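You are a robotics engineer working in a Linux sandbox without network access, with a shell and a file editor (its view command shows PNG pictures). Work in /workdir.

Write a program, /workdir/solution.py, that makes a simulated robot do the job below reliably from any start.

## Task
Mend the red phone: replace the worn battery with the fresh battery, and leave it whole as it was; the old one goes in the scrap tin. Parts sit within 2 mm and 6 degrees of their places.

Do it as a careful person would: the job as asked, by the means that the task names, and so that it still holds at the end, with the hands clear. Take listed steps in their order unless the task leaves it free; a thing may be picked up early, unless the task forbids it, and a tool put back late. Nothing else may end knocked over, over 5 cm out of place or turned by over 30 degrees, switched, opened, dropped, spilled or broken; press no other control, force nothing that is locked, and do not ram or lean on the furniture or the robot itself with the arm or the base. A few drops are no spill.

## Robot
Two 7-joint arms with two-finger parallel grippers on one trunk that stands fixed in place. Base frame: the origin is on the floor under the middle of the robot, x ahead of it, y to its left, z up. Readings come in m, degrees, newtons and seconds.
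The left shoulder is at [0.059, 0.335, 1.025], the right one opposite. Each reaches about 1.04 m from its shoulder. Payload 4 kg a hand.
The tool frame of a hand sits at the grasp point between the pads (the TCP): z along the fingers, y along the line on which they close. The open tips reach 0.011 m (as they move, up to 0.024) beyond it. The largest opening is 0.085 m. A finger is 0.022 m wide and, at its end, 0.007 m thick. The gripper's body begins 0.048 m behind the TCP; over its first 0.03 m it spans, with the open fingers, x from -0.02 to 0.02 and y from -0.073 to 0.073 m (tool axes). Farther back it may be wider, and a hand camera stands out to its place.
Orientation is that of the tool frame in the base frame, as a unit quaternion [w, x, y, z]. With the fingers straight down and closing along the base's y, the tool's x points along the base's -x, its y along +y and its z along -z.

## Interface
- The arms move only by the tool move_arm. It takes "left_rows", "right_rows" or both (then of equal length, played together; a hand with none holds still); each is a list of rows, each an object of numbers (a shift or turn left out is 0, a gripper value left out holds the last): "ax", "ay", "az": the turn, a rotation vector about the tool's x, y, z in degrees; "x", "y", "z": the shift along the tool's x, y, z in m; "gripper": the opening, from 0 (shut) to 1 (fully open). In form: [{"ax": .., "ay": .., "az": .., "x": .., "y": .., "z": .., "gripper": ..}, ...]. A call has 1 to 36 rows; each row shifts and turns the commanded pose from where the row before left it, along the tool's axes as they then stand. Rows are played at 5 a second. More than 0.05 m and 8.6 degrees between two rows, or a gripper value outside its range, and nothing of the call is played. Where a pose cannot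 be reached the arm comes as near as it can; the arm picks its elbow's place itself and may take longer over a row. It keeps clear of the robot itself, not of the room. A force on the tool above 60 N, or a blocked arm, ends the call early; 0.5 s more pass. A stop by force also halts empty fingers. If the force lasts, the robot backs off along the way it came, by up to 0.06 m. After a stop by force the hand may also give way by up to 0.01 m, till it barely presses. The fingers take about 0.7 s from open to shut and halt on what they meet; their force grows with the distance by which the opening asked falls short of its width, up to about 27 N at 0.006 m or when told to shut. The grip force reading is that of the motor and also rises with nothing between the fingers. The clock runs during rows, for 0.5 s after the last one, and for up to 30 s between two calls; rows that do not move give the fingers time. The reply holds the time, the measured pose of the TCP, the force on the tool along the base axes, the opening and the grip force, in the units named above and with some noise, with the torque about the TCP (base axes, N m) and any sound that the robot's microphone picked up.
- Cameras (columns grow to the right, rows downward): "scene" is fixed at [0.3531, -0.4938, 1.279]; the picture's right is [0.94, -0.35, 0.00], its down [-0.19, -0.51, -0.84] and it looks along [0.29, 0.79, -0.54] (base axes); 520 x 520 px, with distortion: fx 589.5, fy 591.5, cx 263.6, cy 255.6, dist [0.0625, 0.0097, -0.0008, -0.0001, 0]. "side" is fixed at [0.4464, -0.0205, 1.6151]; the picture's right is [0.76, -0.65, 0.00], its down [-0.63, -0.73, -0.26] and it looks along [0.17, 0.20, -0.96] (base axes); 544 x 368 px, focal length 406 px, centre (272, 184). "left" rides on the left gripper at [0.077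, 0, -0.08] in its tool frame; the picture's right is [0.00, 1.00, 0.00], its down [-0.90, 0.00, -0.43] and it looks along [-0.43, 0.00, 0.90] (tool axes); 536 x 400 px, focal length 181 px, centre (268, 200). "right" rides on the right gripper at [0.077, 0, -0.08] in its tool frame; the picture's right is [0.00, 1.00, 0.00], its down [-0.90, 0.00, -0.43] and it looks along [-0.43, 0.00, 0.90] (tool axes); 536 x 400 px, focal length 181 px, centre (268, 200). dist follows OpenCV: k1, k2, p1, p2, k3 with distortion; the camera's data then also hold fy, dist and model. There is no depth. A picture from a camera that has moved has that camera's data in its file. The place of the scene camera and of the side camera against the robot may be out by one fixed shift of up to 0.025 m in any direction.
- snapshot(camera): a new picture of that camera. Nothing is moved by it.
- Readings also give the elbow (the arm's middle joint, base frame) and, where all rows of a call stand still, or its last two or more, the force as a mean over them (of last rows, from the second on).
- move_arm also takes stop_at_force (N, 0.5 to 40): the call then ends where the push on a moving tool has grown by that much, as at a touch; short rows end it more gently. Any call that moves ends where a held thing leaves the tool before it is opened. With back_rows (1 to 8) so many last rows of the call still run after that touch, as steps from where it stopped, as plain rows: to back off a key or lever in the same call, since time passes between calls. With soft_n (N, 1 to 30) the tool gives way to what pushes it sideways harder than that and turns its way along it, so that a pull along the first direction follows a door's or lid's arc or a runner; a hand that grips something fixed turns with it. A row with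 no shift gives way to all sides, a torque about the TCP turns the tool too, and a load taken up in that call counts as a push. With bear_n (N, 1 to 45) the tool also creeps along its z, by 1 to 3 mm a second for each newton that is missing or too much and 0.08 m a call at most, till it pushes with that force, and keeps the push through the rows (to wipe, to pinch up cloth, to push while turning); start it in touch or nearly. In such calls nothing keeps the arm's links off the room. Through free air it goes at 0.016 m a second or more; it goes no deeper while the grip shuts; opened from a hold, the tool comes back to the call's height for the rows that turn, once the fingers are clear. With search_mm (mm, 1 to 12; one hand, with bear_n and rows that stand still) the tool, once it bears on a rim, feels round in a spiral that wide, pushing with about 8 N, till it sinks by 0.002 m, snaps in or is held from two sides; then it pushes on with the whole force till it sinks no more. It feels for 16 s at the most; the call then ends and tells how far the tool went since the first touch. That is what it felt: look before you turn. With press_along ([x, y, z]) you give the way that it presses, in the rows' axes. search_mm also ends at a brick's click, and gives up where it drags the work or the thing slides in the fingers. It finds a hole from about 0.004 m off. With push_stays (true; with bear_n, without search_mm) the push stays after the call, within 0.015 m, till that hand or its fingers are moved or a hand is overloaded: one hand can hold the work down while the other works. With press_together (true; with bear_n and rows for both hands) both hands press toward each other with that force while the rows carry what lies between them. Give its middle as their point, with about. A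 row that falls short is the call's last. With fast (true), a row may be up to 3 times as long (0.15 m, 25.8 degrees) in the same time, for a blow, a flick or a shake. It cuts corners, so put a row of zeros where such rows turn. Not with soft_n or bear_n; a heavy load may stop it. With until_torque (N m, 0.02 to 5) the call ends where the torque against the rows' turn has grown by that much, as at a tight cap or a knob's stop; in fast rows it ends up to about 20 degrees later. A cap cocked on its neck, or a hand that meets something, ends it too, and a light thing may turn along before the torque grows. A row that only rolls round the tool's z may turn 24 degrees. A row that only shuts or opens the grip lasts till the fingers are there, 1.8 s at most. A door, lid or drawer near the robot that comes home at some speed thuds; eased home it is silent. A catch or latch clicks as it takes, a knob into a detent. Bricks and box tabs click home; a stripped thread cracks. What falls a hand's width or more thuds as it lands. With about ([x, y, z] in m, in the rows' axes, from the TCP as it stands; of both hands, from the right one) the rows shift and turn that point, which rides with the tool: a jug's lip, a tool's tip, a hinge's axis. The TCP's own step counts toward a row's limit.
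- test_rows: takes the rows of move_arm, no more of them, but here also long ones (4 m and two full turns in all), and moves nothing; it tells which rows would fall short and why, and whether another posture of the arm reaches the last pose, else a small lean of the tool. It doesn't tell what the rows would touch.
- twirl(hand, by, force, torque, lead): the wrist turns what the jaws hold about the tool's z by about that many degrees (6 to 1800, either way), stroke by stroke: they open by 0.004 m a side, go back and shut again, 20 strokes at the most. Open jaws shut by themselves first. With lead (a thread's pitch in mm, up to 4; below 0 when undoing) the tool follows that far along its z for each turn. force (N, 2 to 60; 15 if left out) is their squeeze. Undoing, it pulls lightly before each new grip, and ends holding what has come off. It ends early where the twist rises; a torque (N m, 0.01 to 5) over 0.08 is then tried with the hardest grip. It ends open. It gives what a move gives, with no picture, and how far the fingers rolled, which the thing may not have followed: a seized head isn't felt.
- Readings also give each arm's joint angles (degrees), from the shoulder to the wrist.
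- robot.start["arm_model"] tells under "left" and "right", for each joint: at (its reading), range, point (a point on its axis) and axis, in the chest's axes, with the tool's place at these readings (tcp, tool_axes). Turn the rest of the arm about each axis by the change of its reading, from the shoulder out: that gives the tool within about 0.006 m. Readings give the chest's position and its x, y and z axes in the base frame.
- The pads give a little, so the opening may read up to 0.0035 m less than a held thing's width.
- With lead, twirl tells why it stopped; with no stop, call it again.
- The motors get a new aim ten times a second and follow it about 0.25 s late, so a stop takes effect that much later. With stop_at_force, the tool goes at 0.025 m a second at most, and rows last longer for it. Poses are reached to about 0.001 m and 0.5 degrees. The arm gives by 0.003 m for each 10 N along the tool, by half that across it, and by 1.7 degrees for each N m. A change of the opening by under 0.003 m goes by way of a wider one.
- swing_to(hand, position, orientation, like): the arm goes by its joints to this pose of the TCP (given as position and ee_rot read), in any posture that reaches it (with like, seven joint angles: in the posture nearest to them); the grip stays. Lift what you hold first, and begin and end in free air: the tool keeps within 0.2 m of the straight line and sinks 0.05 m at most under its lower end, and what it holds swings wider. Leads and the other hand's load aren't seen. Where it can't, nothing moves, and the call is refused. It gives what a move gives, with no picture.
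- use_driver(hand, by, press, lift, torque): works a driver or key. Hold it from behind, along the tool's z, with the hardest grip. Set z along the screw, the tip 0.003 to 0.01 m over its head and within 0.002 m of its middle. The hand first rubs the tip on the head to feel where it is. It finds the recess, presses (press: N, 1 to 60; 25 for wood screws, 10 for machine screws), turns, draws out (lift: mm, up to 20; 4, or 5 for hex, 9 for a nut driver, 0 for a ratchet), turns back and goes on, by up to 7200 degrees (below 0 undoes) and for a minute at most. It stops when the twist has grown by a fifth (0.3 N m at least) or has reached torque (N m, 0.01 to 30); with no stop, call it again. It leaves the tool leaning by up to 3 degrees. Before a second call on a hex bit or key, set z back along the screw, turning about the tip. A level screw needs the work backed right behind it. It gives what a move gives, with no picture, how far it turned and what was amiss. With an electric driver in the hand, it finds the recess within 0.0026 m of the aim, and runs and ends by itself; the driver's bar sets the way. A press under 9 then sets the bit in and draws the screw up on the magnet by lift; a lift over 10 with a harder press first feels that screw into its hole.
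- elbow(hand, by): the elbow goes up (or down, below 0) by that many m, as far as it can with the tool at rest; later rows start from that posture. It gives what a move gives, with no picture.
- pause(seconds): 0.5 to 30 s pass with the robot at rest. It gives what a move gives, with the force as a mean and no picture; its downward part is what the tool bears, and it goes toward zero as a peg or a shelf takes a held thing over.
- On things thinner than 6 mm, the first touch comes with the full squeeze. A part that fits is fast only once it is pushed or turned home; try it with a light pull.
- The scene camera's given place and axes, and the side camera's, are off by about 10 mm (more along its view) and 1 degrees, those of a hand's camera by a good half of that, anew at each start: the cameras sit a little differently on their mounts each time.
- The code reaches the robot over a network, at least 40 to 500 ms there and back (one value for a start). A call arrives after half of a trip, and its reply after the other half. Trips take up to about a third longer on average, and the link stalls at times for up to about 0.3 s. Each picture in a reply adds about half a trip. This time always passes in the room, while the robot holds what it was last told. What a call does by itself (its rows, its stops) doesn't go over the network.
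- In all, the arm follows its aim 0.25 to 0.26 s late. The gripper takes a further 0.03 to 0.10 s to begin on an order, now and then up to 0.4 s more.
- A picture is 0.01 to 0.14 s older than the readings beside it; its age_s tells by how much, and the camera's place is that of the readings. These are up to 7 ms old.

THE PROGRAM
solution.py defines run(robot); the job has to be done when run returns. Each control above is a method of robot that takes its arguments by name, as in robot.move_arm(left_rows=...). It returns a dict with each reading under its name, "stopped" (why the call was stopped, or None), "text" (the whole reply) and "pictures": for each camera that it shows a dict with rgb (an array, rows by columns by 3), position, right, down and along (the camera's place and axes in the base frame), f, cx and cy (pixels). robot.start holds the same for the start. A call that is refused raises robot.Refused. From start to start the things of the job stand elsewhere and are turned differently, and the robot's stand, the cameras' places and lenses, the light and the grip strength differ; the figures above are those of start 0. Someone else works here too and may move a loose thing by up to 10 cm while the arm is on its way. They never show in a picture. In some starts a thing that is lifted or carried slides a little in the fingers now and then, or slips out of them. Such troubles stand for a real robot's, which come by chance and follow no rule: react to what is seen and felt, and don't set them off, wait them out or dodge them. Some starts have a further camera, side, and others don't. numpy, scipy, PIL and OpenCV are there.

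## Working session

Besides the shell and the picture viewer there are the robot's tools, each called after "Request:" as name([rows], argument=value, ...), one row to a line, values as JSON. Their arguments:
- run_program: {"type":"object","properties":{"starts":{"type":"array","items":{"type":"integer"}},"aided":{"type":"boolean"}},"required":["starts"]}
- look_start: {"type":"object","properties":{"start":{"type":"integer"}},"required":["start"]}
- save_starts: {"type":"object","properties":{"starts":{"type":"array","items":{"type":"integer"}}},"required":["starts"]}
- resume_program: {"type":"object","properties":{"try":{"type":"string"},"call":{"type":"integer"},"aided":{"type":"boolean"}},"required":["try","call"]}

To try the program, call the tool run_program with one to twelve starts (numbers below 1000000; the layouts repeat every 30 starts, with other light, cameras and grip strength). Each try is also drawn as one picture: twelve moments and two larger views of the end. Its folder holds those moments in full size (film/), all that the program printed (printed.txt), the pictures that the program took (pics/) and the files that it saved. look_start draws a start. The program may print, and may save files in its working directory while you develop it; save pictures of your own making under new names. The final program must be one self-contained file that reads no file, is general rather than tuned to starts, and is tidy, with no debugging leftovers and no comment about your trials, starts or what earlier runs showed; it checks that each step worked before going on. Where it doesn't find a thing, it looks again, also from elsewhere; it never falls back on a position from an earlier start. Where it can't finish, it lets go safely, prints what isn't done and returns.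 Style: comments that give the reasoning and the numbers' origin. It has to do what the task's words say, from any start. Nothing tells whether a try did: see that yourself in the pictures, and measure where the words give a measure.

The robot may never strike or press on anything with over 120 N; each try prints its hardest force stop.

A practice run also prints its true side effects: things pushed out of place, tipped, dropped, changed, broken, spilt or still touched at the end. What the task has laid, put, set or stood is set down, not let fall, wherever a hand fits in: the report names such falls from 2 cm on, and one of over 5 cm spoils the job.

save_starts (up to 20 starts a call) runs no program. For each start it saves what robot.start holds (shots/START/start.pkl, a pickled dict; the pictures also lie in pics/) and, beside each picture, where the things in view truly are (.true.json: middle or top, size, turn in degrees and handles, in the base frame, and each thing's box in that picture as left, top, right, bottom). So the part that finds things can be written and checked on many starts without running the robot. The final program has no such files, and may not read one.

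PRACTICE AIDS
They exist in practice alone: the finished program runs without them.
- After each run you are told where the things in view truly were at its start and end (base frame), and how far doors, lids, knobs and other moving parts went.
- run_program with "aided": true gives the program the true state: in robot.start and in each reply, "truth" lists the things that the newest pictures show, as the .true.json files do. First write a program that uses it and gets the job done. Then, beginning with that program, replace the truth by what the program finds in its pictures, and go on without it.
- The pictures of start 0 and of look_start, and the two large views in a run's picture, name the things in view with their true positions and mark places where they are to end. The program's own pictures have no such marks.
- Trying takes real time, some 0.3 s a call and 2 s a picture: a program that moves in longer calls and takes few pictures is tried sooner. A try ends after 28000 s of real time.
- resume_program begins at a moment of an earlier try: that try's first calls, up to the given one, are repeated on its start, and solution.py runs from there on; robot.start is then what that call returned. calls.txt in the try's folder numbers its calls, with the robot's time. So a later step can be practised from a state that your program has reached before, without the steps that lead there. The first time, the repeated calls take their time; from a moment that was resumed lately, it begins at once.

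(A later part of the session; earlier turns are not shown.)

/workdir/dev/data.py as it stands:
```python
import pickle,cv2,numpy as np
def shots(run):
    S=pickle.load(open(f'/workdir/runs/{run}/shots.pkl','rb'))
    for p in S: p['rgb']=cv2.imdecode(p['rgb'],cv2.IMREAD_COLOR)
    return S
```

```bash
cd /workdir; cat dev/p_job.py; cat dev/dbg.py; cat dev/common.py
```

```text
# -------------------------------------------------------------------------------------------------
# The job
# -------------------------------------------------------------------------------------------------

# A work bench's usual height. It only guides the first search; the true height is then felt.
USUAL_BENCH = 0.74
# Parts travel with their underside this far above the bench, 10 mm over the tin's rim. Should one
# slip, it falls too short a way to come to harm or to turn over.
TRAVEL_HEIGHT = 40 * MM
# The fingers open this much wider than a part, and are told to shut this much narrower. That gives
# the full squeeze, yet keeps them from snapping shut on a part that slips and flipping it.
FINGER_PLAY, SQUEEZE = 8 * MM, 8 * MM
TRIES = 6


class Repair:
    """The state of the work: where things were last seen, and what the left hand holds."""

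    def __init__(self, robot):
        self.robot, self.arm = robot, Arm(robot, "left")
        self.bench = USUAL_BENCH
        self.phone = self.tin = None
        self.last_seen = {}
        self.held = self.in_hand = None

    # ---- Getting ready ----

    def get_ready(self):
        # The left arm reaches across the middle, so the right one waits before its own shoulder.
        Arm(self.robot, "right").move(pointing_down((0.40, -0.33, 1.05)))
        # With the elbow straight up the arm keeps clear of the door on its left.
        self.arm.swing(pointing_down((0.54, 0.22, 0.98)), like=[14, 35, 0, 75, 0, 70, 165])
        for x, y in ((0.56, 0.13), (0.56, -0.02), (0.54, 0.26), (0.64, 0.13)):
            self.arm.move(pointing_down((x, y, self.bench + 0.24), max(0, least_yaw((x, y))), 20), gap=OPEN)
            view = self.arm.look()
            shell = SHELL.find(view, frame((x + 0.12, y, self.bench + PHONE_TOP)), radius=0.25)
            if shell is not None and self.measure_camera(view, shell):
                break
        else:
            raise Stuck("the red phone is not to be seen")
        self.last_seen = {part: self.phone @ part.seat for part in (SHELL, STRAP, WORN)}

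    def measure_camera(self, view, shell):
        """Measures the camera's mount and the phone's pose together. Tells whether they agree.

        Turning the hand shows where its axis lies in the picture, shifting it shows the camera's
        roll, and touching the shell tells the shell's height from the camera's.
        """
        arm = self.arm
        sightings = SHELL.sight([view], shell, 1.5)[0]
        self.phone = level((*shell[:2, 3], self.bench + PHONE_TOP), yaw_of(shell))
        far = [((0, 0, 110), 0), ((0, 0, 90), 70)]
        near = [((0, 0, 35), 0), ((0, 50, 60), 10), ((0, -50, 60), 0), ((-50, 0, 60), 80), ((10, 0, 45), 125)]
        for stations in (far, near):
            for offset, yaw in stations:
                view = self.look_from(carry_points(self.phone, np.array(offset) * MM), yaw)
                shell = SHELL.find(view, self.phone, radius=40 * MM, turn=12)
                if shell is not None:
                    sightings += SHELL.sight([view], shell, 1.5)[0]
                    self.fit_camera(sightings)
            if len(sightings) < len(stations) + 1:
                return False
            if stations is far:
                top = self.press_on(self.phone, uncertainty=25 * MM)
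                if top is None:
                    return False
                self.bench = top - PHONE_TOP
                self.fit_camera(sightings)
        return np.median(np.abs(misfit(sightings, self.phone))) < 0.6

    def fit_camera(self, sightings):
        camera = self.arm.camera
        # The mount is good to about 7 mm (more along the view) and 1 degree.
        spread = np.array([7, 7, 12, 1, 1, 1])

        def cost(values):
            camera.mount = camera.stated @ frame(values[:3] * MM, values[3:6])
            self.phone = level((*values[6:8] * MM, self.bench + PHONE_TOP), values[8])
            return np.r_[softened(misfit(sightings, self.phone), 1.0) / 2, values[:6] / spread]

        error = inverse(camera.stated) @ camera.mount
        start = np.r_[error[:3, 3] / MM, turn_of(error), self.phone[:2, 3] / MM, yaw_of(self.phone)]
        cost(least_squares(cost, start, method="lm").x)

    # ---- Looking ----

    def look_from(self, position, yaw, pitch=0):
        """Takes the hand to a place at a safe height, open if it is empty, and looks."""
        yaw = max(yaw, least_yaw(position) - 12)
        pitch += least_pitch(pointing_down(position, yaw, pitch))
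        self.rise()
        self.arm.move(pointing_down(position, yaw, pitch), gap=None if self.held else OPEN)
        return self.look()

    def look(self):
        """A view of the bench, without what a held part hides."""
        view = self.arm.look()
        if self.held:
            self.check_grip()
            view.cover(self.held.corners(self.arm.pose @ self.in_hand, 4 * MM))
        return view

    def look_over(self, pose, yaw):
        """Looks from 50 mm above a part, with the tips above the tin's rim."""
        return self.look_from((*pose[:2, 3], max(pose[2, 3] + 50 * MM, self.bench + 60 * MM)), yaw)

    def survey(self):
        """Views of the bench from before the jig, slanted so that the tin's label shows."""
        for offset in ((-0.16, 0.12, 0.11), (-0.11, -0.06, 0.16)):
            yield self.look_from(self.phone[:3, 3] + offset, 0, pitch=20)

    def locate_tin(self, views):
        """Takes the tin's pose from these views or, failing that, from further ones."""
        further = (self.look_from(self.phone[:3, 3] + offset, yaw, pitch=20) for offset, yaw in (
            ((-0.22, 0.18, 0.08), 10), ((-0.22, 0.06, 0.08), 10), ((-0.16, 0.0, 0.1), 50), ((-0.2, -0.1, 0.1), 0)))
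        for view in chain(views, further):
            tin = find_tin(view, self.phone[:3, 3] + (-0.09, 0.1, 0), 0.22, self.bench)
            if tin is not None:
                self.tin = tin
                return
        raise Stuck("the scrap tin is not to be seen")

    def search(self, part):
        """Looks for a part from higher up, first where it was last seen and then round about."""
        last = self.last_seen.get(part, self.phone)[:3, 3]
        for offset, height, yaw in (((0, 0), 110, 0), ((0, 0), 110, 90), ((0, -100), 130, 0), ((0, 100), 130, 10),
                                    ((-100, 0), 130, 0), ((-100, -120), 130, 0), ((-100, 120), 130, 10),
                                    ((0, -50), 100, 60), ((0, 50), 100, 60), ((-70, 0), 100, 60)):
            # The hand stays before the leaflet and away from the door.
            around = np.clip(last[:2] + np.array(offset) * MM - self.phone[:2, 3], (-0.2, -0.2), (0.04, 0.2))
            view = self.look_from((*self.phone[:2, 3] + around, self.bench + height * MM), yaw)
            pose = part.find(view, frame((*view.tool[:2, 3], self.bench + 20 * MM)), radius=0.16)
            if pose is not None and -5 * MM < pose[2, 3] - self.bench < 50 * MM:
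                return pose
        raise Stuck(f"the {part.name} is not to be seen")

    @staticmethod
    def grip_yaw(pose):
        """The tool's yaw for gripping across a part, out of the two that do."""
        least = least_yaw(pose[:3, 3]) - 14
        return (yaw_of(pose) - least) % 180 + least

    def locate(self, part):
        """Measures a part from two sides, which gives its height and tilt. Ends above it."""
        pose = self.last_seen[part] if part in self.last_seen else self.search(part)
        for _ in range(4):
            yaw, views = self.grip_yaw(pose), []
            for side in (60 if yaw < 45 else -60, 0):
                views.append(self.look_over(pose, yaw + side))
                found = part.find(views[-1], pose, radius=30 * MM, turn=24)
                if found is None:
                    break
                pose = found
            else:
                found = part.fit(views, pose)
            if found is None:
                pose = self.search(part)
                continue
            # Measured tilts scatter by up to 2 degrees; within that a part lies flat.
            self.last_seen[part] = levelled(found) if tilt_of(found) < 2.5 else found
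            return self.last_seen[part]
        raise Stuck(f"the {part.name} cannot be measured")

    # ---- Handling ----

    def rise(self):
        """Goes straight up till the fingertips, and what they hold, can travel."""
        lowest = self.arm.tip_height
        if self.held:
            lowest = min(lowest, self.held.corners(self.arm.pose @ self.in_hand, 0)[:, 2].min())
        short = self.bench + TRAVEL_HEIGHT - lowest
        if short > 2 * MM:
            self.arm.move(raised(self.arm.aim, short), step=10 * MM)

    def press_on(self, pose, uncertainty=5 * MM):
        """Presses on the middle of a part with the fingertips. Gives the height felt, or None."""
        gap = 20 * MM
        above = pointing_down(pose[:3, 3] + (0, 0, tip_reach(gap) + uncertainty), yaw_of(pose))
        pitch = least_pitch(above)
        above = above @ frame(turn=(0, -pitch, 0))
        self.arm.move(raised(above, 15 * MM), gap=gap)
        self.arm.move(above)
        height = None
        if self.arm.feel_down(2 * uncertainty + 2 * MM):
            self.arm.press()
            # Pitched fingers touch with the corner of their 22 mm wide tips.
            tips = carry_points(self.arm.pose, [(side * 11 * MM, 0, tip_reach(self.arm.gap)) for side in (-1, 1)])
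            height = tips[:, 2].min()
        self.arm.move(raised(above, 15 * MM), step=10 * MM)
        return height

    def check_grip(self):
        if self.arm.gap < self.held.width - 3 * MM:
            raise Mishap(f"the {self.held.name} slipped from the fingers")

    def measure_grip(self):
        """Sees how the part sits between the fingers, as it may have slid."""
        self.check_grip()
        part, view = self.held, self.arm.look()
        pose = part.fit([view], self.arm.pose @ self.in_hand)
        if pose is None:
            pose = part.find(view, self.arm.pose @ self.in_hand, radius=20 * MM, turn=0)
        if pose is None:
            raise Mishap(f"the {part.name} does not show between the fingers")
        self.in_hand = inverse(self.arm.pose) @ (levelled(pose) if tilt_of(pose) < 2.5 else pose)

    def pick(self, part, destination, attempt):
        """Grips a part across its width and pulls it straight up."""
        arm, pose = self.arm, self.locate(part)
        # Where an earlier go failed, something may be in the fingers' way: grip further along.
        along = (0, 0, 0.2, -0.2)[attempt % 4] * part.length
        turned = wrapped(self.grip_yaw(pose) - yaw_of(pose))
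        if part.period == 180:
            pose, turned = pose @ level((0, 0, 0), turned), 0
        upright = pointing_down((along, 0, tip_reach(part.width) - part.bite), turned)
        pitch = least_pitch(*(raised(place @ upright, 30 * MM) for place in (pose, destination)))
        # Pitched fingers are raised by what the corner of their tips hangs lower.
        tips = (along, 0, 11 * MM * np.sin(np.radians(abs(pitch))) - part.bite)
        goal = pose @ pointing_down(tips, turned, pitch) @ frame((0, 0, -tip_reach(part.width)))

        arm.move(raised(goal, arm.aim[2, 3] - goal[2, 3]))
        arm.move(raised(goal, 12 * MM), step=5 * MM, gap=part.width + FINGER_PLAY, stop_at=5)
        still = part.fit([arm.look()], pose)
        if still is None or distance(still, pose) > 3 * MM:
            raise Mishap(f"the {part.name} has moved")
        # The parts are thin, so the depth must be right to 0.5 mm: come down anew till it is.
        for _ in range(6):
            touched = arm.move(goal, step=2 * MM, stop_at=4)
            _, across, deeper = (inverse(goal) @ arm.pose)[:3, 3]
            if touched or (abs(across) < 1 * MM and -0.5 * MM < deeper < 0.8 * MM):
                break
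            arm.move(raised(goal, 3 * MM))
        if (inverse(goal) @ arm.pose)[2, 3] + part.bite < 2 * MM:
            raise Mishap(f"the fingers find no room beside the {part.name}")
        # Shut in one go, the tips can ride up over a thin edge.
        arm.set_gap(part.width + 3 * MM, part.width - 1 * MM, part.width - 4.5 * MM, part.width - SQUEEZE)
        if abs(arm.gap - part.width) > 3 * MM:
            raise Mishap(f"the fingers missed the {part.name}")
        self.held, self.in_hand = part, inverse(arm.pose) @ pose
        # The catches let go at under 10 N; a much harder pull means that something is caught.
        if arm.move(raised(arm.aim, 10 * MM), step=2 * MM, stop_at=20):
            raise Mishap(f"the {part.name} does not come up")
        self.rise()
        self.measure_grip()

    def bring(self, pose, **options):
        """Moves the held part to a pose. Tells whether it was stopped on the way."""
        stopped = self.arm.move(pose @ inverse(self.in_hand), **options)
        self.check_grip()
        return stopped

    def bring_over(self, pose):
        """Carries the held part to above a pose, at travelling height, and sees how it sits."""
        self.rise()
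        self.bring(raised(pose, self.bench + TRAVEL_HEIGHT + self.held.thickness - pose[2, 3]))
        self.measure_grip()

    def height_over(self, pose):
        return (self.arm.pose @ self.in_hand)[2, 3] - pose[2, 3]

    def release(self):
        part = self.held
        self.last_seen[part] = levelled(self.arm.pose @ self.in_hand)
        self.held = None
        self.arm.set_gap(part.width + FINGER_PLAY)
        self.rise()

    def let_go(self):
        """After a mishap: sets down what is still between the fingers, opens them and rises."""
        if self.held and self.arm.gap > self.held.width - SQUEEZE + 1 * MM:
            self.arm.move_to_height(self.bench + tip_reach(self.arm.gap) - 1 * MM, step=2 * MM, stop_at=3)
        if self.held:
            self.release()
        elif self.phone is not None and self.arm.tip_height < self.bench + TRAVEL_HEIGHT:
            self.arm.set_gap(min(self.arm.gap + FINGER_PLAY, OPEN))
            self.rise()

    def set_down(self, pose):
        """Lowers the held part onto a resting pose and lets go. False if it isn't borne there."""
        self.bring_over(pose)
        touched = self.bring(raised(pose, 6 * MM), step=5 * MM, stop_at=4) or self.arm.feel_down(12 * MM)
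        self.check_grip()
        if not touched or abs(self.height_over(pose)) > 2.2 * MM:
            self.rise()
            return False
        self.release()
        return True

    def see(self, part):
        """The part's pose, if it lies about where it was last let go."""
        pose = self.last_seen[part]
        found = part.find(self.look_over(pose, self.grip_yaw(pose)), pose, radius=20 * MM, turn=18)
        if found is None:
            raise Mishap(f"the {part.name} is not where it was put")
        return found

    # ---- The steps ----

    def lay_aside(self, part, attempt):
        views = list(self.survey())
        self.locate_tin(views)
        bench = FreeBench(views, self.phone, self.bench)
        # The tin's floor looks like the bench, and the fingers grow thicker up to its rim.
        bench.block(self.tin, TIN_HALF_SIZE + 8 * MM)
        spot = bench.spot(part)
        self.pick(part, spot, attempt)
        while not self.set_down(spot):
            bench.block(spot, np.array([part.length, part.width]) / 2)
            spot = bench.spot(part)
        self.see(part)

    def in_tin(self, pose):
        inside = np.abs(WORN.corners(inverse(self.tin) @ pose, 0)[:, :2]) < TIN_HALF_SIZE + 3 * MM
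        return inside.all() and pose[2, 3] < self.bench + 20 * MM

    def place_in_tin(self):
        """A resting pose in the middle of the tin. The battery and the fingers fit at any turn."""
        position = self.tin[:3, 3] + (0, 0, WORN.thickness)
        return level(position, max(yaw_of(self.phone), least_yaw(position)))

    def scrap(self, part, attempt):
        self.locate_tin(self.survey())
        if attempt and self.in_tin(self.locate(part)):
            return
        self.pick(part, self.place_in_tin(), attempt)
        for _ in range(3):
            # The tin is loose: from just before it, see that it is still there.
            place = self.place_in_tin()
            camera = (place @ inverse(self.in_hand) @ self.arm.camera.mount)[:2, 3]
            shift = carry_points(self.tin, (-0.115, 0, 0))[:2] - camera
            self.bring_over(frame((*shift, 0)) @ place)
            tin = find_tin(self.look(), carry_points(self.tin, (-TIN_HALF_SIZE[0], 0, 0)), 20 * MM, self.bench)
            if tin is not None and self.set_down(place):
                break
            self.locate_tin(self.survey())
        else:
            raise Mishap("the floor of the tin was not felt")
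        pose = self.see(part)
        self.locate_tin(self.survey())
        if not self.in_tin(pose):
            raise Mishap(f"the {part.name} is not in the tin")

    def put_on(self, part, attempt):
        arm, seat = self.arm, self.phone @ part.seat
        self.pick(part, seat, attempt)
        self.bring_over(seat)
        arm.clicks = 0
        # A seat takes a part from about 1 mm off. After two misses, try a little to each side.
        for nudge in ((0, 0), (0, 0), (0.7, 0), (-0.7, 0), (0, 0.6), (0, -0.6)):
            target = seat @ frame((*np.array(nudge) * MM, 0))
            self.bring(raised(target, 9 * MM), step=5 * MM)
            self.measure_grip()
            self.bring(raised(target, 9 * MM))
            self.bring(raised(target, -3 * MM), step=1.5 * MM, stop_at=3)
            if arm.clicks < 1:
                arm.press()
                self.check_grip()
            # So near its seat without a click, it is the fingertips that bear: press it home after.
            if arm.clicks > 0 or self.height_over(seat) < 1 * MM:
                break
        self.release()
        height = self.press_on(seat)
        pose = self.see(part)
        if height is None or abs(height - seat[2, 3]) > 0.8 * MM or arm.clicks < 1:
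            raise Mishap(f"the {part.name} did not click home")
        if distance(pose, seat) > 2 * MM or abs(wrapped(yaw_of(pose) - yaw_of(seat), part.period)) > 3:
            raise Mishap(f"the {part.name} sits askew")

    def withdraw(self):
        self.let_go()
        if self.phone is not None:
            self.look_from(self.phone[:3, 3] + (-0.12, 0.05, 0.18), 0)


def run(robot):
    repair = Repair(robot)
    steps = [("take off the back shell", repair.lay_aside, SHELL),
             ("take off the strap", repair.lay_aside, STRAP),
             ("put the worn battery in the scrap tin", repair.scrap, WORN),
             ("put in the fresh battery", repair.put_on, FRESH),
             ("put on the strap", repair.put_on, STRAP),
             ("put on the back shell", repair.put_on, SHELL)]
    try:
        repair.get_ready()
        while steps:
            words, step, part = steps[0]
            for attempt in range(TRIES):
                try:
                    step(part, attempt)
                    break
                except Mishap as mishap:
                    print(f"To {words}: {mishap}.")
                    repair.let_go()
            else:
                raise Stuck(f"{TRIES} goes failed")
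            steps.pop(0)
        print("The phone is mended.")
    except (Stuck, robot.Refused) as reason:
        print(f"Stopped: {reason}. Not done: {'; '.join(words for words, _, _ in steps)}.")
    repair.withdraw()


# ======================= development only =======================
import pickle as _pickle, time as _time, traceback as _tb, builtins as _b
_LOG = open('log.txt', 'w'); _SHOTS = []; _ST = {'truth': {}, 't': 0, 'n': 0, 'emax': 0, 'rep': None}
def _log(*a): _b.print('%6.1f #%d' % (_ST['t'], _ST['n']), *a, file=_LOG, flush=True)
def print(*a): _log('PRINT', *a); _b.print(*a)
_NAMES = {SHELL: 'red back shell', STRAP: 'battery strap', WORN: 'worn battery', FRESH: 'fresh battery'}
def _p(T): return 'None' if T is None else '(%.1f %.1f %.1f y%.1f t%.1f)' % (*T[:3, 3] * 1000, yaw_of(T), tilt_of(T))
def _true(part):
    t = _ST['truth'].get(_NAMES[part])
    return '' if not t else 'true(%d %d %.1f y%d t%d)' % (round(t['centre'][0] * 1000), round(t['centre'][1] * 1000), t['centre'][2] * 1000 + part.thickness * 500, t['yaw'] + 90, t['tilt'])
class _Proxy:
    def __init__(s, r): s.r = r; s.start = r.start; s.Refused = r.Refused
    def __getattr__(s, name):
        def call(**kw):
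            rep = getattr(s.r, name)(**kw); _ST['n'] += 1
            if 'time_s' in rep: _ST['t'] = rep['time_s']; _ST['last'] = rep; _ST['emax'] = max(_ST['emax'], rep['left_elbow'][1])
            ex = [l[:90] for l in rep['text'].split('\n') if not l.startswith(('left_', 'right_', 'time_s', 'chest', 'left joints', 'right joints', 'taken'))]
            if ex: _log('     ', name, [l[:17] if 'as much as was asked' in l or 'grew' in l else l for l in ex], rep.get('left_position'), rep.get('left_ft_force'), rep.get('left_finger_gap'))
            if name == 'snapshot':
                t = rep.get('truth') or []
                if isinstance(t, dict): t = t['things']
                _ST['truth'] = {x['name']: x for x in t}
                R = _ST['rep']; pic = dict(rep['pictures'][kw['camera']])
                tag = '/'.join(f.name for f in _tb.extract_stack() if f.name in Repair.__dict__)
                pic.update(rgb=cv2.imencode('.png', pic['rgb'])[1], tag=tag, tool=R.arm.pose.copy(), gap=R.arm.gap, truth=_ST['truth'], held=R.held and R.held.name, in_hand=R.in_hand, n=_ST['n'], mount=R.arm.camera.mount, stated=R.arm.camera.stated, phone=R.phone, bench=R.bench, part=_ST.get('part'))
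                _SHOTS.append(pic)
            return rep
        return call
def _wrap(cls, name, show):
    f = getattr(cls, name)
    def g(s, *a, **k):
        r = f(s, *a, **k); _log(name, show(s, r, *a, **k)); return r
    setattr(cls, name, g)
def _pre(cls, name):
    f = getattr(cls, name)
    def g(s, part, *a):
        _ST['part'] = part.name; _log('==', name, part.name, a, 'elbow max', _ST['emax']); return f(s, part, *a)
    setattr(cls, name, g)
for _n in ('lay_aside', 'scrap', 'put_on'): _pre(Repair, _n)
_wrap(Repair, 'measure_camera', lambda s, r, *a: '%s %s bench %.4f mount %s %s' % (r, _p(s.phone), s.bench, np.round((inverse(s.arm.camera.stated) @ s.arm.camera.mount)[:3, 3] * 1000, 1), _true(SHELL)))
_wrap(Repair, 'locate_tin', lambda s, r, *a: '%s %s' % (_p(s.tin), {k: _ST['truth'].get('tin', {}).get(k) for k in ('top', 'yaw')}))
_wrap(Repair, 'locate', lambda s, r, part: _p(r) + _true(part))
_wrap(Repair, 'search', lambda s, r, part: _p(r) + _true(part))
_wrap(Repair, 'see', lambda s, r, part: _p(r) + _true(part))
_wrap(Repair, 'measure_grip', lambda s, r: '%s %s hand %s' % (_p(s.arm.pose @ s.in_hand), _true(s.held), np.round(s.in_hand[:3, 3] * 1000, 1)))
_wrap(Repair, 'press_on', lambda s, r, pose, **k: 'None' if r is None else '%.1f over, clicks %d' % ((r - pose[2, 3]) * 1000, s.arm.clicks))
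_wrap(Repair, 'height_over', lambda s, r, pose: '%.1f at %s F %.1f' % (r * 1000, _p(s.arm.pose @ s.in_hand), s.arm.push))
_wrap(Arm, 'set_gap', lambda s, r, *g: '%.1f at %s tips %.1f F %s' % (s.gap * 1000, _p(s.pose), s.tip_height * 1000, _ST['last']['left_ft_force']))
_wrap(FreeBench, 'spot', lambda s, r, part: _p(r))
_init = Repair.__init__
def _i(s, robot): _init(s, robot); _ST['rep'] = s
Repair.__init__ = _i
_run = run
def run(robot):
    t0 = _time.process_time()
    try: _run(_Proxy(robot))
    finally:
        _log('end; elbow max', _ST['emax'], 'cpu %.0f' % (_time.process_time() - t0)); _pickle.dump(_SHOTS, open('shots.pkl', 'wb'))
import sys,io,contextlib,time,glob; sys.path.insert(0,'/workdir/dev')
from data import *; from mont import mont
exec(open('/workdir/dev/final.py').read())
np.set_printoptions(precision=3,suppress=True,linewidth=170)
OLD=['012_start0','012_start3','012_start4','012_start7','012_start17','012_start23','012_start31','012_start41','011_start12']
PARTS={'red back shell':SHELL,'battery strap':STRAP,'worn battery':WORN,'fresh battery':FRESH}
BYNAME={p.name:p for p in PARTS.values()}; TN={p:n for n,p in PARTS.items()}
def tf(p):
    if 'tool' in p: return p['tool']
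    T=frame(p['tcp']); T[:3,:3]=p['R']; return T
def vw(p,cam=None):
    if cam is None: cam=Camera(p,tf(p)); cam.mount=p['mount']
    return View(cam,p,tf(p),p['gap'])
def true_pose(p,name):
    t=p['truth'][name]
    return level(np.array(t['centre'])+[0,0,PARTS[name].thickness/2],t['yaw']+90)
def u8(a): return a[::-1,::-1].clip(0,255).astype(np.uint8)
def err(pose,ref,period=360):
    return np.r_[(pose[:3,3]-ref[:3,3])*1000,wrapped(yaw_of(pose)-yaw_of(ref),period),tilt_of(pose)]
def ps(T): return 'None' if T is None else '(%.1f %.1f %.1f y%.1f t%.1f)' % (*T[:3, 3] * 1000, yaw_of(T), tilt_of(T))
```

Request:
run_program(starts=[2,5,6,7,8,9,10,13], aided=true)

```text
start 2: the program ran to its end; ended at 372 s after 213 calls; force stops 0; side effects: none; picture: runs/017_start2/film.png
truly, at the start (base frame, m): red phone body middle [0.678, 0.1, 0.765], turned -90.0 degrees; fresh battery middle [0.636, -0.009, 0.754], turned -83.0 degrees; red back shell middle [0.678, 0.1, 0.768], turned -90.0 degrees; tin top [0.682, 0.232, 0.744], turned -102.0 degrees; door lever middle [0.339, 0.572, 1.021], turned to -0.0 degrees (shut 0.0, open 40.0); new screen middle [0.585, -0.114, 0.753], turned -90.0 degrees; blue phone middle [0.585, -0.206, 0.756], turned -90.0 degrees; scrap tin middle [0.682, 0.232, 0.755], turned -102.0 degrees; press parts mat middle [0.662, -0.16, 0.746], turned -90.0 degrees; battery mat middle [0.636, -0.009, 0.746], turned -83.0 degrees; red phone leaflet middle [0.866, 0.255, 0.885], turned -92.0 degrees; pressure plate middle [0.739, -0.114, 0.756], turned -90.0 degrees; yellow rubber pad middle [0.739, -0.206, 0.754], turned -90.0 degrees
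truly, at the end (base frame, m): red phone body middle [0.678, 0.1, 0.765], turned -90.0 degrees; fresh battery middle [0.671, 0.1, 0.766], turned -90.0 degrees; red back shell middle [0.678, 0.1, 0.768], turned -90.0 degrees; worn battery middle [0.681, 0.23, 0.746], turned -90.0 degrees; tin top [0.682, 0.232, 0.744], turned -102.0 degrees; scrap tin middle [0.682, 0.232, 0.755], turned -102.0 degrees; battery mat middle [0.636, -0.009, 0.746], turned -83.0 degrees; new screen middle [0.585, -0.114, 0.753], turned -90.0 degrees; red phone leaflet middle [0.866, 0.255, 0.885], turned -92.0 degrees; blue phone middle [0.585, -0.206, 0.756], turned -90.0 degrees; pressure plate middle [0.739, -0.114, 0.756], turned -90.0 degrees; press parts mat middle [0.662, -0.16, 0.746], turned -90.0 degrees; yellow rubber pad middle [0.739, -0.206, 0.754], turned -90.0 degrees
truly, parts that move: door lever turns from 0 (shut) to 40 (open) degrees: -0 at the start, -0 to -0 on the way, -0 at the end
To put in the fresh battery: the fresh battery did not click home.
The phone is mended.

start 5: the program ran to its end; ended at 376 s after 217 calls; force stops 0; side effects: none; picture: runs/017_start5/film.png
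truly, at the start (base frame, m): red phone body middle [0.678, 0.15, 0.765], turned -90.0 degrees; fresh battery middle [0.627, 0.053, 0.754], turned -94.0 degrees; red back shell middle [0.678, 0.15, 0.768], turned -90.0 degrees; tin top [0.661, 0.31, 0.744], turned -100.0 degrees; blue phone middle [0.585, -0.156, 0.756], turned -90.0 degrees; new screen middle [0.585, -0.064, 0.753], turned -90.0 degrees; press parts mat middle [0.662, -0.11, 0.746], turned -90.0 degrees; battery mat middle [0.627, 0.053, 0.746], turned -94.0 degrees; yellow rubber pad middle [0.739, -0.156, 0.754], turned -90.0 degrees; pressure plate middle [0.739, -0.064, 0.756], turned -90.0 degrees; door lever middle [0.339, 0.622, 1.021], turned to -0.0 degrees (shut 0.0, open 40.0); scrap tin middle [0.661, 0.31, 0.755], turned -100.0 degrees; screen press leaflet middle [0.882, -0.295, 0.885], turned -90.0 degrees
truly, at the end (base frame, m): red phone body middle [0.678, 0.15, 0.765], turned -90.0 degrees; fresh battery middle [0.671, 0.15, 0.766], turned -90.0 degrees; red back shell middle [0.678, 0.15, 0.768], turned -90.0 degrees; worn battery middle [0.663, 0.3, 0.746], turned -91.0 degrees; tin top [0.661, 0.309, 0.744], turned -100.0 degrees; scrap tin middle [0.661, 0.309, 0.755], turned -100.0 degrees; battery mat middle [0.627, 0.053, 0.746], turned -94.0 degrees; red phone leaflet middle [0.861, 0.246, 0.885], turned -93.0 degrees; new screen middle [0.585, -0.064, 0.753], turned -90.0 degrees; pressure plate middle [0.739, -0.064, 0.756], turned -90.0 degrees; press parts mat middle [0.662, -0.11, 0.746], turned -90.0 degrees; blue phone middle [0.585, -0.156, 0.756], turned -90.0 degrees; washer mat middle [0.673, -0.473, 0.746], turned -90.0 degrees; yellow rubber pad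 middle [0.739, -0.156, 0.754], turned -90.0 degrees
truly, parts that move: door lever turns from 0 (shut) to 40 (open) degrees: -0 at the start, -0 to -0 on the way, -0 at the end
To take off the back shell: the back shell slipped from the fingers.
To put the worn battery in the scrap tin: the worn battery slipped from the fingers.
The phone is mended.

start 6: the program ran to its end; ended at 476 s after 243 calls; force stops 0; side effects: none; picture: runs/017_start6/film.png
truly, at the start (base frame, m): red phone body middle [0.678, 0.1, 0.765], turned -90.0 degrees; fresh battery middle [0.715, 0.005, 0.754], turned -101.0 degrees; red back shell middle [0.678, 0.1, 0.768], turned -90.0 degrees; tin top [0.699, 0.254, 0.744], turned -101.0 degrees; door lever middle [0.339, 0.572, 1.021], turned to -0.0 degrees (shut 0.0, open 40.0); new screen middle [0.585, -0.114, 0.753], turned -90.0 degrees; blue phone middle [0.585, -0.206, 0.756], turned -90.0 degrees; press parts mat middle [0.662, -0.16, 0.746], turned -90.0 degrees; pressure plate middle [0.739, -0.114, 0.756], turned -90.0 degrees; yellow rubber pad middle [0.739, -0.206, 0.754], turned -90.0 degrees; battery mat middle [0.715, 0.005, 0.746], turned -101.0 degrees; scrap tin middle [0.699, 0.254, 0.755], turned -101.0 degrees; screen press leaflet middle [0.882, -0.345, 0.885], turned -90.0 degrees
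truly, at the end (base frame, m): red phone body middle [0.678, 0.1, 0.765], turned -90.0 degrees; fresh battery middle [0.671, 0.1, 0.766], turned -90.0 degrees; red back shell middle [0.678, 0.1, 0.768], turned -90.0 degrees; worn battery middle [0.717, 0.263, 0.746], turned -101.0 degrees; tin top [0.699, 0.254, 0.744], turned -101.0 degrees; scrap tin middle [0.699, 0.254, 0.755], turned -101.0 degrees; battery mat middle [0.715, 0.005, 0.746], turned -101.0 degrees; red phone leaflet middle [0.874, 0.21, 0.885], turned -90.0 degrees; new screen middle [0.585, -0.114, 0.753], turned -90.0 degrees; blue phone middle [0.585, -0.206, 0.756], turned -90.0 degrees; pressure plate middle [0.739, -0.114, 0.756], turned -90.0 degrees; press parts mat middle [0.662, -0.16, 0.746], turned -90.0 degrees; yellow rubber pad middle [0.739, -0.206, 0.754], turned -90.0 degrees
truly, parts that move: door lever turns from 0 (shut) to 40 (open) degrees: -0 at the start, -0 to -0 on the way, -0 at the end
To put the worn battery in the scrap tin: the worn battery slipped from the fingers.
To put on the strap: the strap sits askew.
To put on the strap: the strap sits askew.
The phone is mended.

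start 7: the program ran to its end; ended at 510 s after 272 calls; force stops 0; side effects: none; picture: runs/017_start7/film.png
truly, at the start (base frame, m): red phone body middle [0.678, 0.2, 0.765], turned -90.0 degrees; fresh battery middle [0.63, 0.104, 0.754], turned -99.0 degrees; red back shell middle [0.678, 0.2, 0.768], turned -90.0 degrees; tin top [0.655, 0.325, 0.744], turned -69.0 degrees; scrap tin middle [0.655, 0.325, 0.755], turned -69.0 degrees; blue phone middle [0.585, -0.106, 0.756], turned -90.0 degrees; new screen middle [0.585, -0.014, 0.753], turned -90.0 degrees; door lever middle [0.339, 0.672, 1.021], turned to -0.0 degrees (shut 0.0, open 40.0); press parts mat middle [0.662, -0.06, 0.746], turned -90.0 degrees; battery mat middle [0.63, 0.104, 0.746], turned -99.0 degrees; red phone leaflet middle [0.862, 0.266, 0.885], turned -93.0 degrees; yellow rubber pad middle [0.739, -0.106, 0.754], turned -90.0 degrees; pressure plate middle [0.739, -0.014, 0.756], turned -90.0 degrees
truly, at the end (base frame, m): red phone body middle [0.678, 0.2, 0.765], turned -90.0 degrees; fresh battery middle [0.671, 0.2, 0.766], turned -90.0 degrees; red back shell middle [0.678, 0.2, 0.768], turned -90.0 degrees; worn battery middle [0.653, 0.327, 0.746], turned -86.0 degrees; tin top [0.655, 0.325, 0.744], turned -69.0 degrees; scrap tin middle [0.655, 0.325, 0.755], turned -69.0 degrees; battery mat middle [0.63, 0.104, 0.746], turned -99.0 degrees; red phone leaflet middle [0.862, 0.266, 0.885], turned -93.0 degrees; new screen middle [0.585, -0.014, 0.753], turned -90.0 degrees; pressure plate middle [0.739, -0.014, 0.756], turned -90.0 degrees; press parts mat middle [0.662, -0.06, 0.746], turned -90.0 degrees; blue phone middle [0.585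, -0.106, 0.756], turned -90.0 degrees; washer mat middle [0.673, -0.423, 0.746], turned -90.0 degrees; yellow rubber pad middle [0.739, -0.106, 0.754], turned -90.0 degrees
truly, parts that move: door lever turns from 0 (shut) to 40 (open) degrees: -0 at the start, -0 to -0 on the way, -0 at the end
To put in the fresh battery: the fresh battery did not click home.
To put on the strap: the strap did not click home.
To put on the strap: the strap did not click home.
The phone is mended.

start 8: the program ran to its end; ended at 322 s after 185 calls; force stops 0; side effects: none; picture: runs/017_start8/film.png
truly, at the start (base frame, m): red phone body middle [0.678, 0.1, 0.765], turned -90.0 degrees; fresh battery middle [0.671, 0.003, 0.754], turned -90.0 degrees; red back shell middle [0.678, 0.1, 0.768], turned -90.0 degrees; tin top [0.632, 0.215, 0.744], turned -81.0 degrees; door lever middle [0.339, 0.572, 1.021], turned to -0.0 degrees (shut 0.0, open 40.0); new screen middle [0.585, -0.114, 0.753], turned -90.0 degrees; scrap tin middle [0.632, 0.215, 0.755], turned -81.0 degrees; blue phone middle [0.585, -0.206, 0.756], turned -90.0 degrees; press parts mat middle [0.662, -0.16, 0.746], turned -90.0 degrees; battery mat middle [0.671, 0.003, 0.746], turned -90.0 degrees; red phone leaflet middle [0.867, 0.159, 0.885], turned -92.0 degrees; pressure plate middle [0.739, -0.114, 0.756], turned -90.0 degrees; yellow rubber pad middle [0.739, -0.206, 0.754], turned -90.0 degrees
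truly, at the end (base frame, m): red phone body middle [0.678, 0.1, 0.765], turned -90.0 degrees; fresh battery middle [0.671, 0.1, 0.766], turned -90.0 degrees; red back shell middle [0.678, 0.1, 0.768], turned -90.0 degrees; worn battery middle [0.631, 0.215, 0.746], turned -90.0 degrees; tin top [0.632, 0.215, 0.744], turned -81.0 degrees; scrap tin middle [0.632, 0.215, 0.755], turned -81.0 degrees; battery mat middle [0.671, 0.003, 0.746], turned -90.0 degrees; red phone leaflet middle [0.867, 0.159, 0.885], turned -92.0 degrees; new screen middle [0.585, -0.114, 0.753], turned -90.0 degrees; blue phone middle [0.585, -0.206, 0.756], turned -90.0 degrees; pressure plate middle [0.739, -0.114, 0.756], turned -90.0 degrees; press parts mat middle [0.662, -0.16, 0.746], turned -90.0 degrees; yellow rubber pad middle [0.739, -0.206, 0.754], turned -90.0 degrees
truly, parts that move: door lever turns from 0 (shut) to 40 (open) degrees: -0 at the start, -0 to -0 on the way, -0 at the end
The phone is mended.

start 9: the program ran to its end; ended at 403 s after 186 calls; force stops 0; side effects: none; picture: runs/017_start9/film.png
truly, at the start (base frame, m): red phone body middle [0.728, 0.15, 0.765], turned -90.0 degrees; fresh battery middle [0.691, 0.048, 0.754], turned -99.0 degrees; red back shell middle [0.728, 0.15, 0.768], turned -90.0 degrees; tin top [0.673, 0.312, 0.744], turned -64.0 degrees; door lever middle [0.389, 0.622, 1.021], turned to -0.0 degrees (shut 0.0, open 40.0); new screen middle [0.635, -0.064, 0.753], turned -90.0 degrees; scrap tin middle [0.673, 0.312, 0.755], turned -64.0 degrees; blue phone middle [0.635, -0.156, 0.756], turned -90.0 degrees
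truly, at the end (base frame, m): red phone body middle [0.728, 0.15, 0.765], turned -90.0 degrees; fresh battery middle [0.721, 0.15, 0.766], turned -90.0 degrees; red back shell middle [0.728, 0.15, 0.768], turned -90.0 degrees; worn battery middle [0.673, 0.314, 0.746], turned -87.0 degrees; tin top [0.673, 0.312, 0.744], turned -64.0 degrees; scrap tin middle [0.673, 0.312, 0.755], turned -64.0 degrees; battery mat middle [0.691, 0.048, 0.746], turned -99.0 degrees; red phone leaflet middle [0.909, 0.219, 0.885], turned -89.0 degrees; new screen middle [0.635, -0.064, 0.753], turned -90.0 degrees; pressure plate middle [0.789, -0.064, 0.756], turned -90.0 degrees; press parts mat middle [0.712, -0.11, 0.746], turned -90.0 degrees; blue phone middle [0.635, -0.156, 0.756], turned -90.0 degrees; yellow rubber pad middle [0.789, -0.156, 0.754], turned -90.0 degrees
truly, parts that move: door lever turns from 0 (shut) to 40 (open) degrees: -0 at the start, -0 to -0 on the way, -0 at the end
The phone is mended.

start 10: the program ran to its end; ended at 581 s after 334 calls; force stops 0; side effects: none; picture: runs/017_start10/film.png
truly, at the start (base frame, m): red phone body middle [0.678, 0.1, 0.765], turned -90.0 degrees; fresh battery middle [0.683, 0.003, 0.754], turned -88.0 degrees; red back shell middle [0.678, 0.1, 0.768], turned -90.0 degrees; tin top [0.67, 0.27, 0.744], turned -120.0 degrees; door lever middle [0.339, 0.572, 1.021], turned to -0.0 degrees (shut 0.0, open 40.0); new screen middle [0.585, -0.114, 0.753], turned -90.0 degrees; blue phone middle [0.585, -0.206, 0.756], turned -90.0 degrees; scrap tin middle [0.67, 0.27, 0.755], turned -120.0 degrees; press parts mat middle [0.662, -0.16, 0.746], turned -90.0 degrees; battery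 mat middle [0.683, 0.003, 0.746], turned -88.0 degrees
truly, at the end (base frame, m): red phone body middle [0.678, 0.1, 0.765], turned -90.0 degrees; fresh battery middle [0.671, 0.1, 0.766], turned -90.0 degrees; red back shell middle [0.678, 0.1, 0.768], turned -90.0 degrees; worn battery middle [0.668, 0.269, 0.746], turned -90.0 degrees; tin top [0.67, 0.27, 0.744], turned -120.0 degrees; scrap tin middle [0.67, 0.27, 0.755], turned -120.0 degrees; battery mat middle [0.683, 0.003, 0.746], turned -88.0 degrees; red phone leaflet middle [0.866, 0.199, 0.885], turned -88.0 degrees; new screen middle [0.585, -0.114, 0.753], turned -90.0 degrees; blue phone middle [0.585, -0.206, 0.756], turned -90.0 degrees; pressure plate middle [0.739, -0.114, 0.756], turned -90.0 degrees; press parts mat middle [0.662, -0.16, 0.746], turned -90.0 degrees; yellow rubber pad middle [0.739, -0.206, 0.754], turned -90.0 degrees
truly, parts that move: door lever turns from 0 (shut) to 40 (open) degrees: -0 at the start, -0 to -0 on the way, -0 at the end
To put the worn battery in the scrap tin: the floor of the tin was not felt.
To put the worn battery in the scrap tin: the floor of the tin was not felt.
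To put the worn battery in the scrap tin: the floor of the tin was not felt.
To put on the back shell: the back shell slipped from the fingers.
The phone is mended.

start 13: the program ran to its end; ended at 605 s after 344 calls; force stops 0; side effects: none; picture: runs/017_start13/film.png
truly, at the start (base frame, m): red phone body middle [0.678, 0.1, 0.765], turned -90.0 degrees; fresh battery middle [0.66, 0.003, 0.754], turned -82.0 degrees; red back shell middle [0.678, 0.1, 0.768], turned -90.0 degrees; tin top [0.633, 0.271, 0.744], turned -100.0 degrees; blue phone middle [0.585, -0.206, 0.756], turned -90.0 degrees; new screen middle [0.585, -0.114, 0.753], turned -90.0 degrees; press parts mat middle [0.662, -0.16, 0.746], turned -90.0 degrees; door lever middle [0.339, 0.572, 1.021], turned to -0.0 degrees (shut 0.0, open 40.0); yellow rubber pad middle [0.739, -0.206, 0.754], turned -90.0 degrees; pressure plate middle [0.739, -0.114, 0.756], turned -90.0 degrees; battery mat middle [0.66, 0.003, 0.746], turned -82.0 degrees; scrap tin middle [0.633, 0.271, 0.755], turned -100.0 degrees; screen press leaflet middle [0.882, -0.345, 0.885], turned -90.0 degrees; red phone leaflet middle [0.857, 0.252, 0.885], turned -88.0 degrees
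truly, at the end (base frame, m): red phone body middle [0.678, 0.1, 0.765], turned -90.0 degrees; fresh battery middle [0.671, 0.1, 0.766], turned -90.0 degrees; red back shell middle [0.678, 0.1, 0.768], turned -90.0 degrees; worn battery middle [0.633, 0.272, 0.746], turned -90.0 degrees; tin top [0.633, 0.271, 0.744], turned -100.0 degrees; scrap tin middle [0.633, 0.271, 0.755], turned -100.0 degrees; battery mat middle [0.66, 0.003, 0.746], turned -82.0 degrees; red phone leaflet middle [0.857, 0.252, 0.885], turned -88.0 degrees; new screen middle [0.585, -0.114, 0.753], turned -90.0 degrees; blue phone middle [0.585, -0.206, 0.756], turned -90.0 degrees; pressure plate middle [0.739, -0.114, 0.756], turned -90.0 degrees; press parts mat middle [0.662, -0.16, 0.746], turned -90.0 degrees; yellow rubber pad middle [0.739, -0.206, 0.754], turned -90.0 degrees
truly, parts that move: door lever turns from 0 (shut) to 40 (open) degrees: -0 at the start, -0 to -0 on the way, -0 at the end
To take off the back shell: the back shell slipped from the fingers.
To put the worn battery in the scrap tin: the worn battery slipped from the fingers.
To put the worn battery in the scrap tin: the floor of the tin was not felt.
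To put the worn battery in the scrap tin: the floor of the tin was not felt.
The phone is mended.
```

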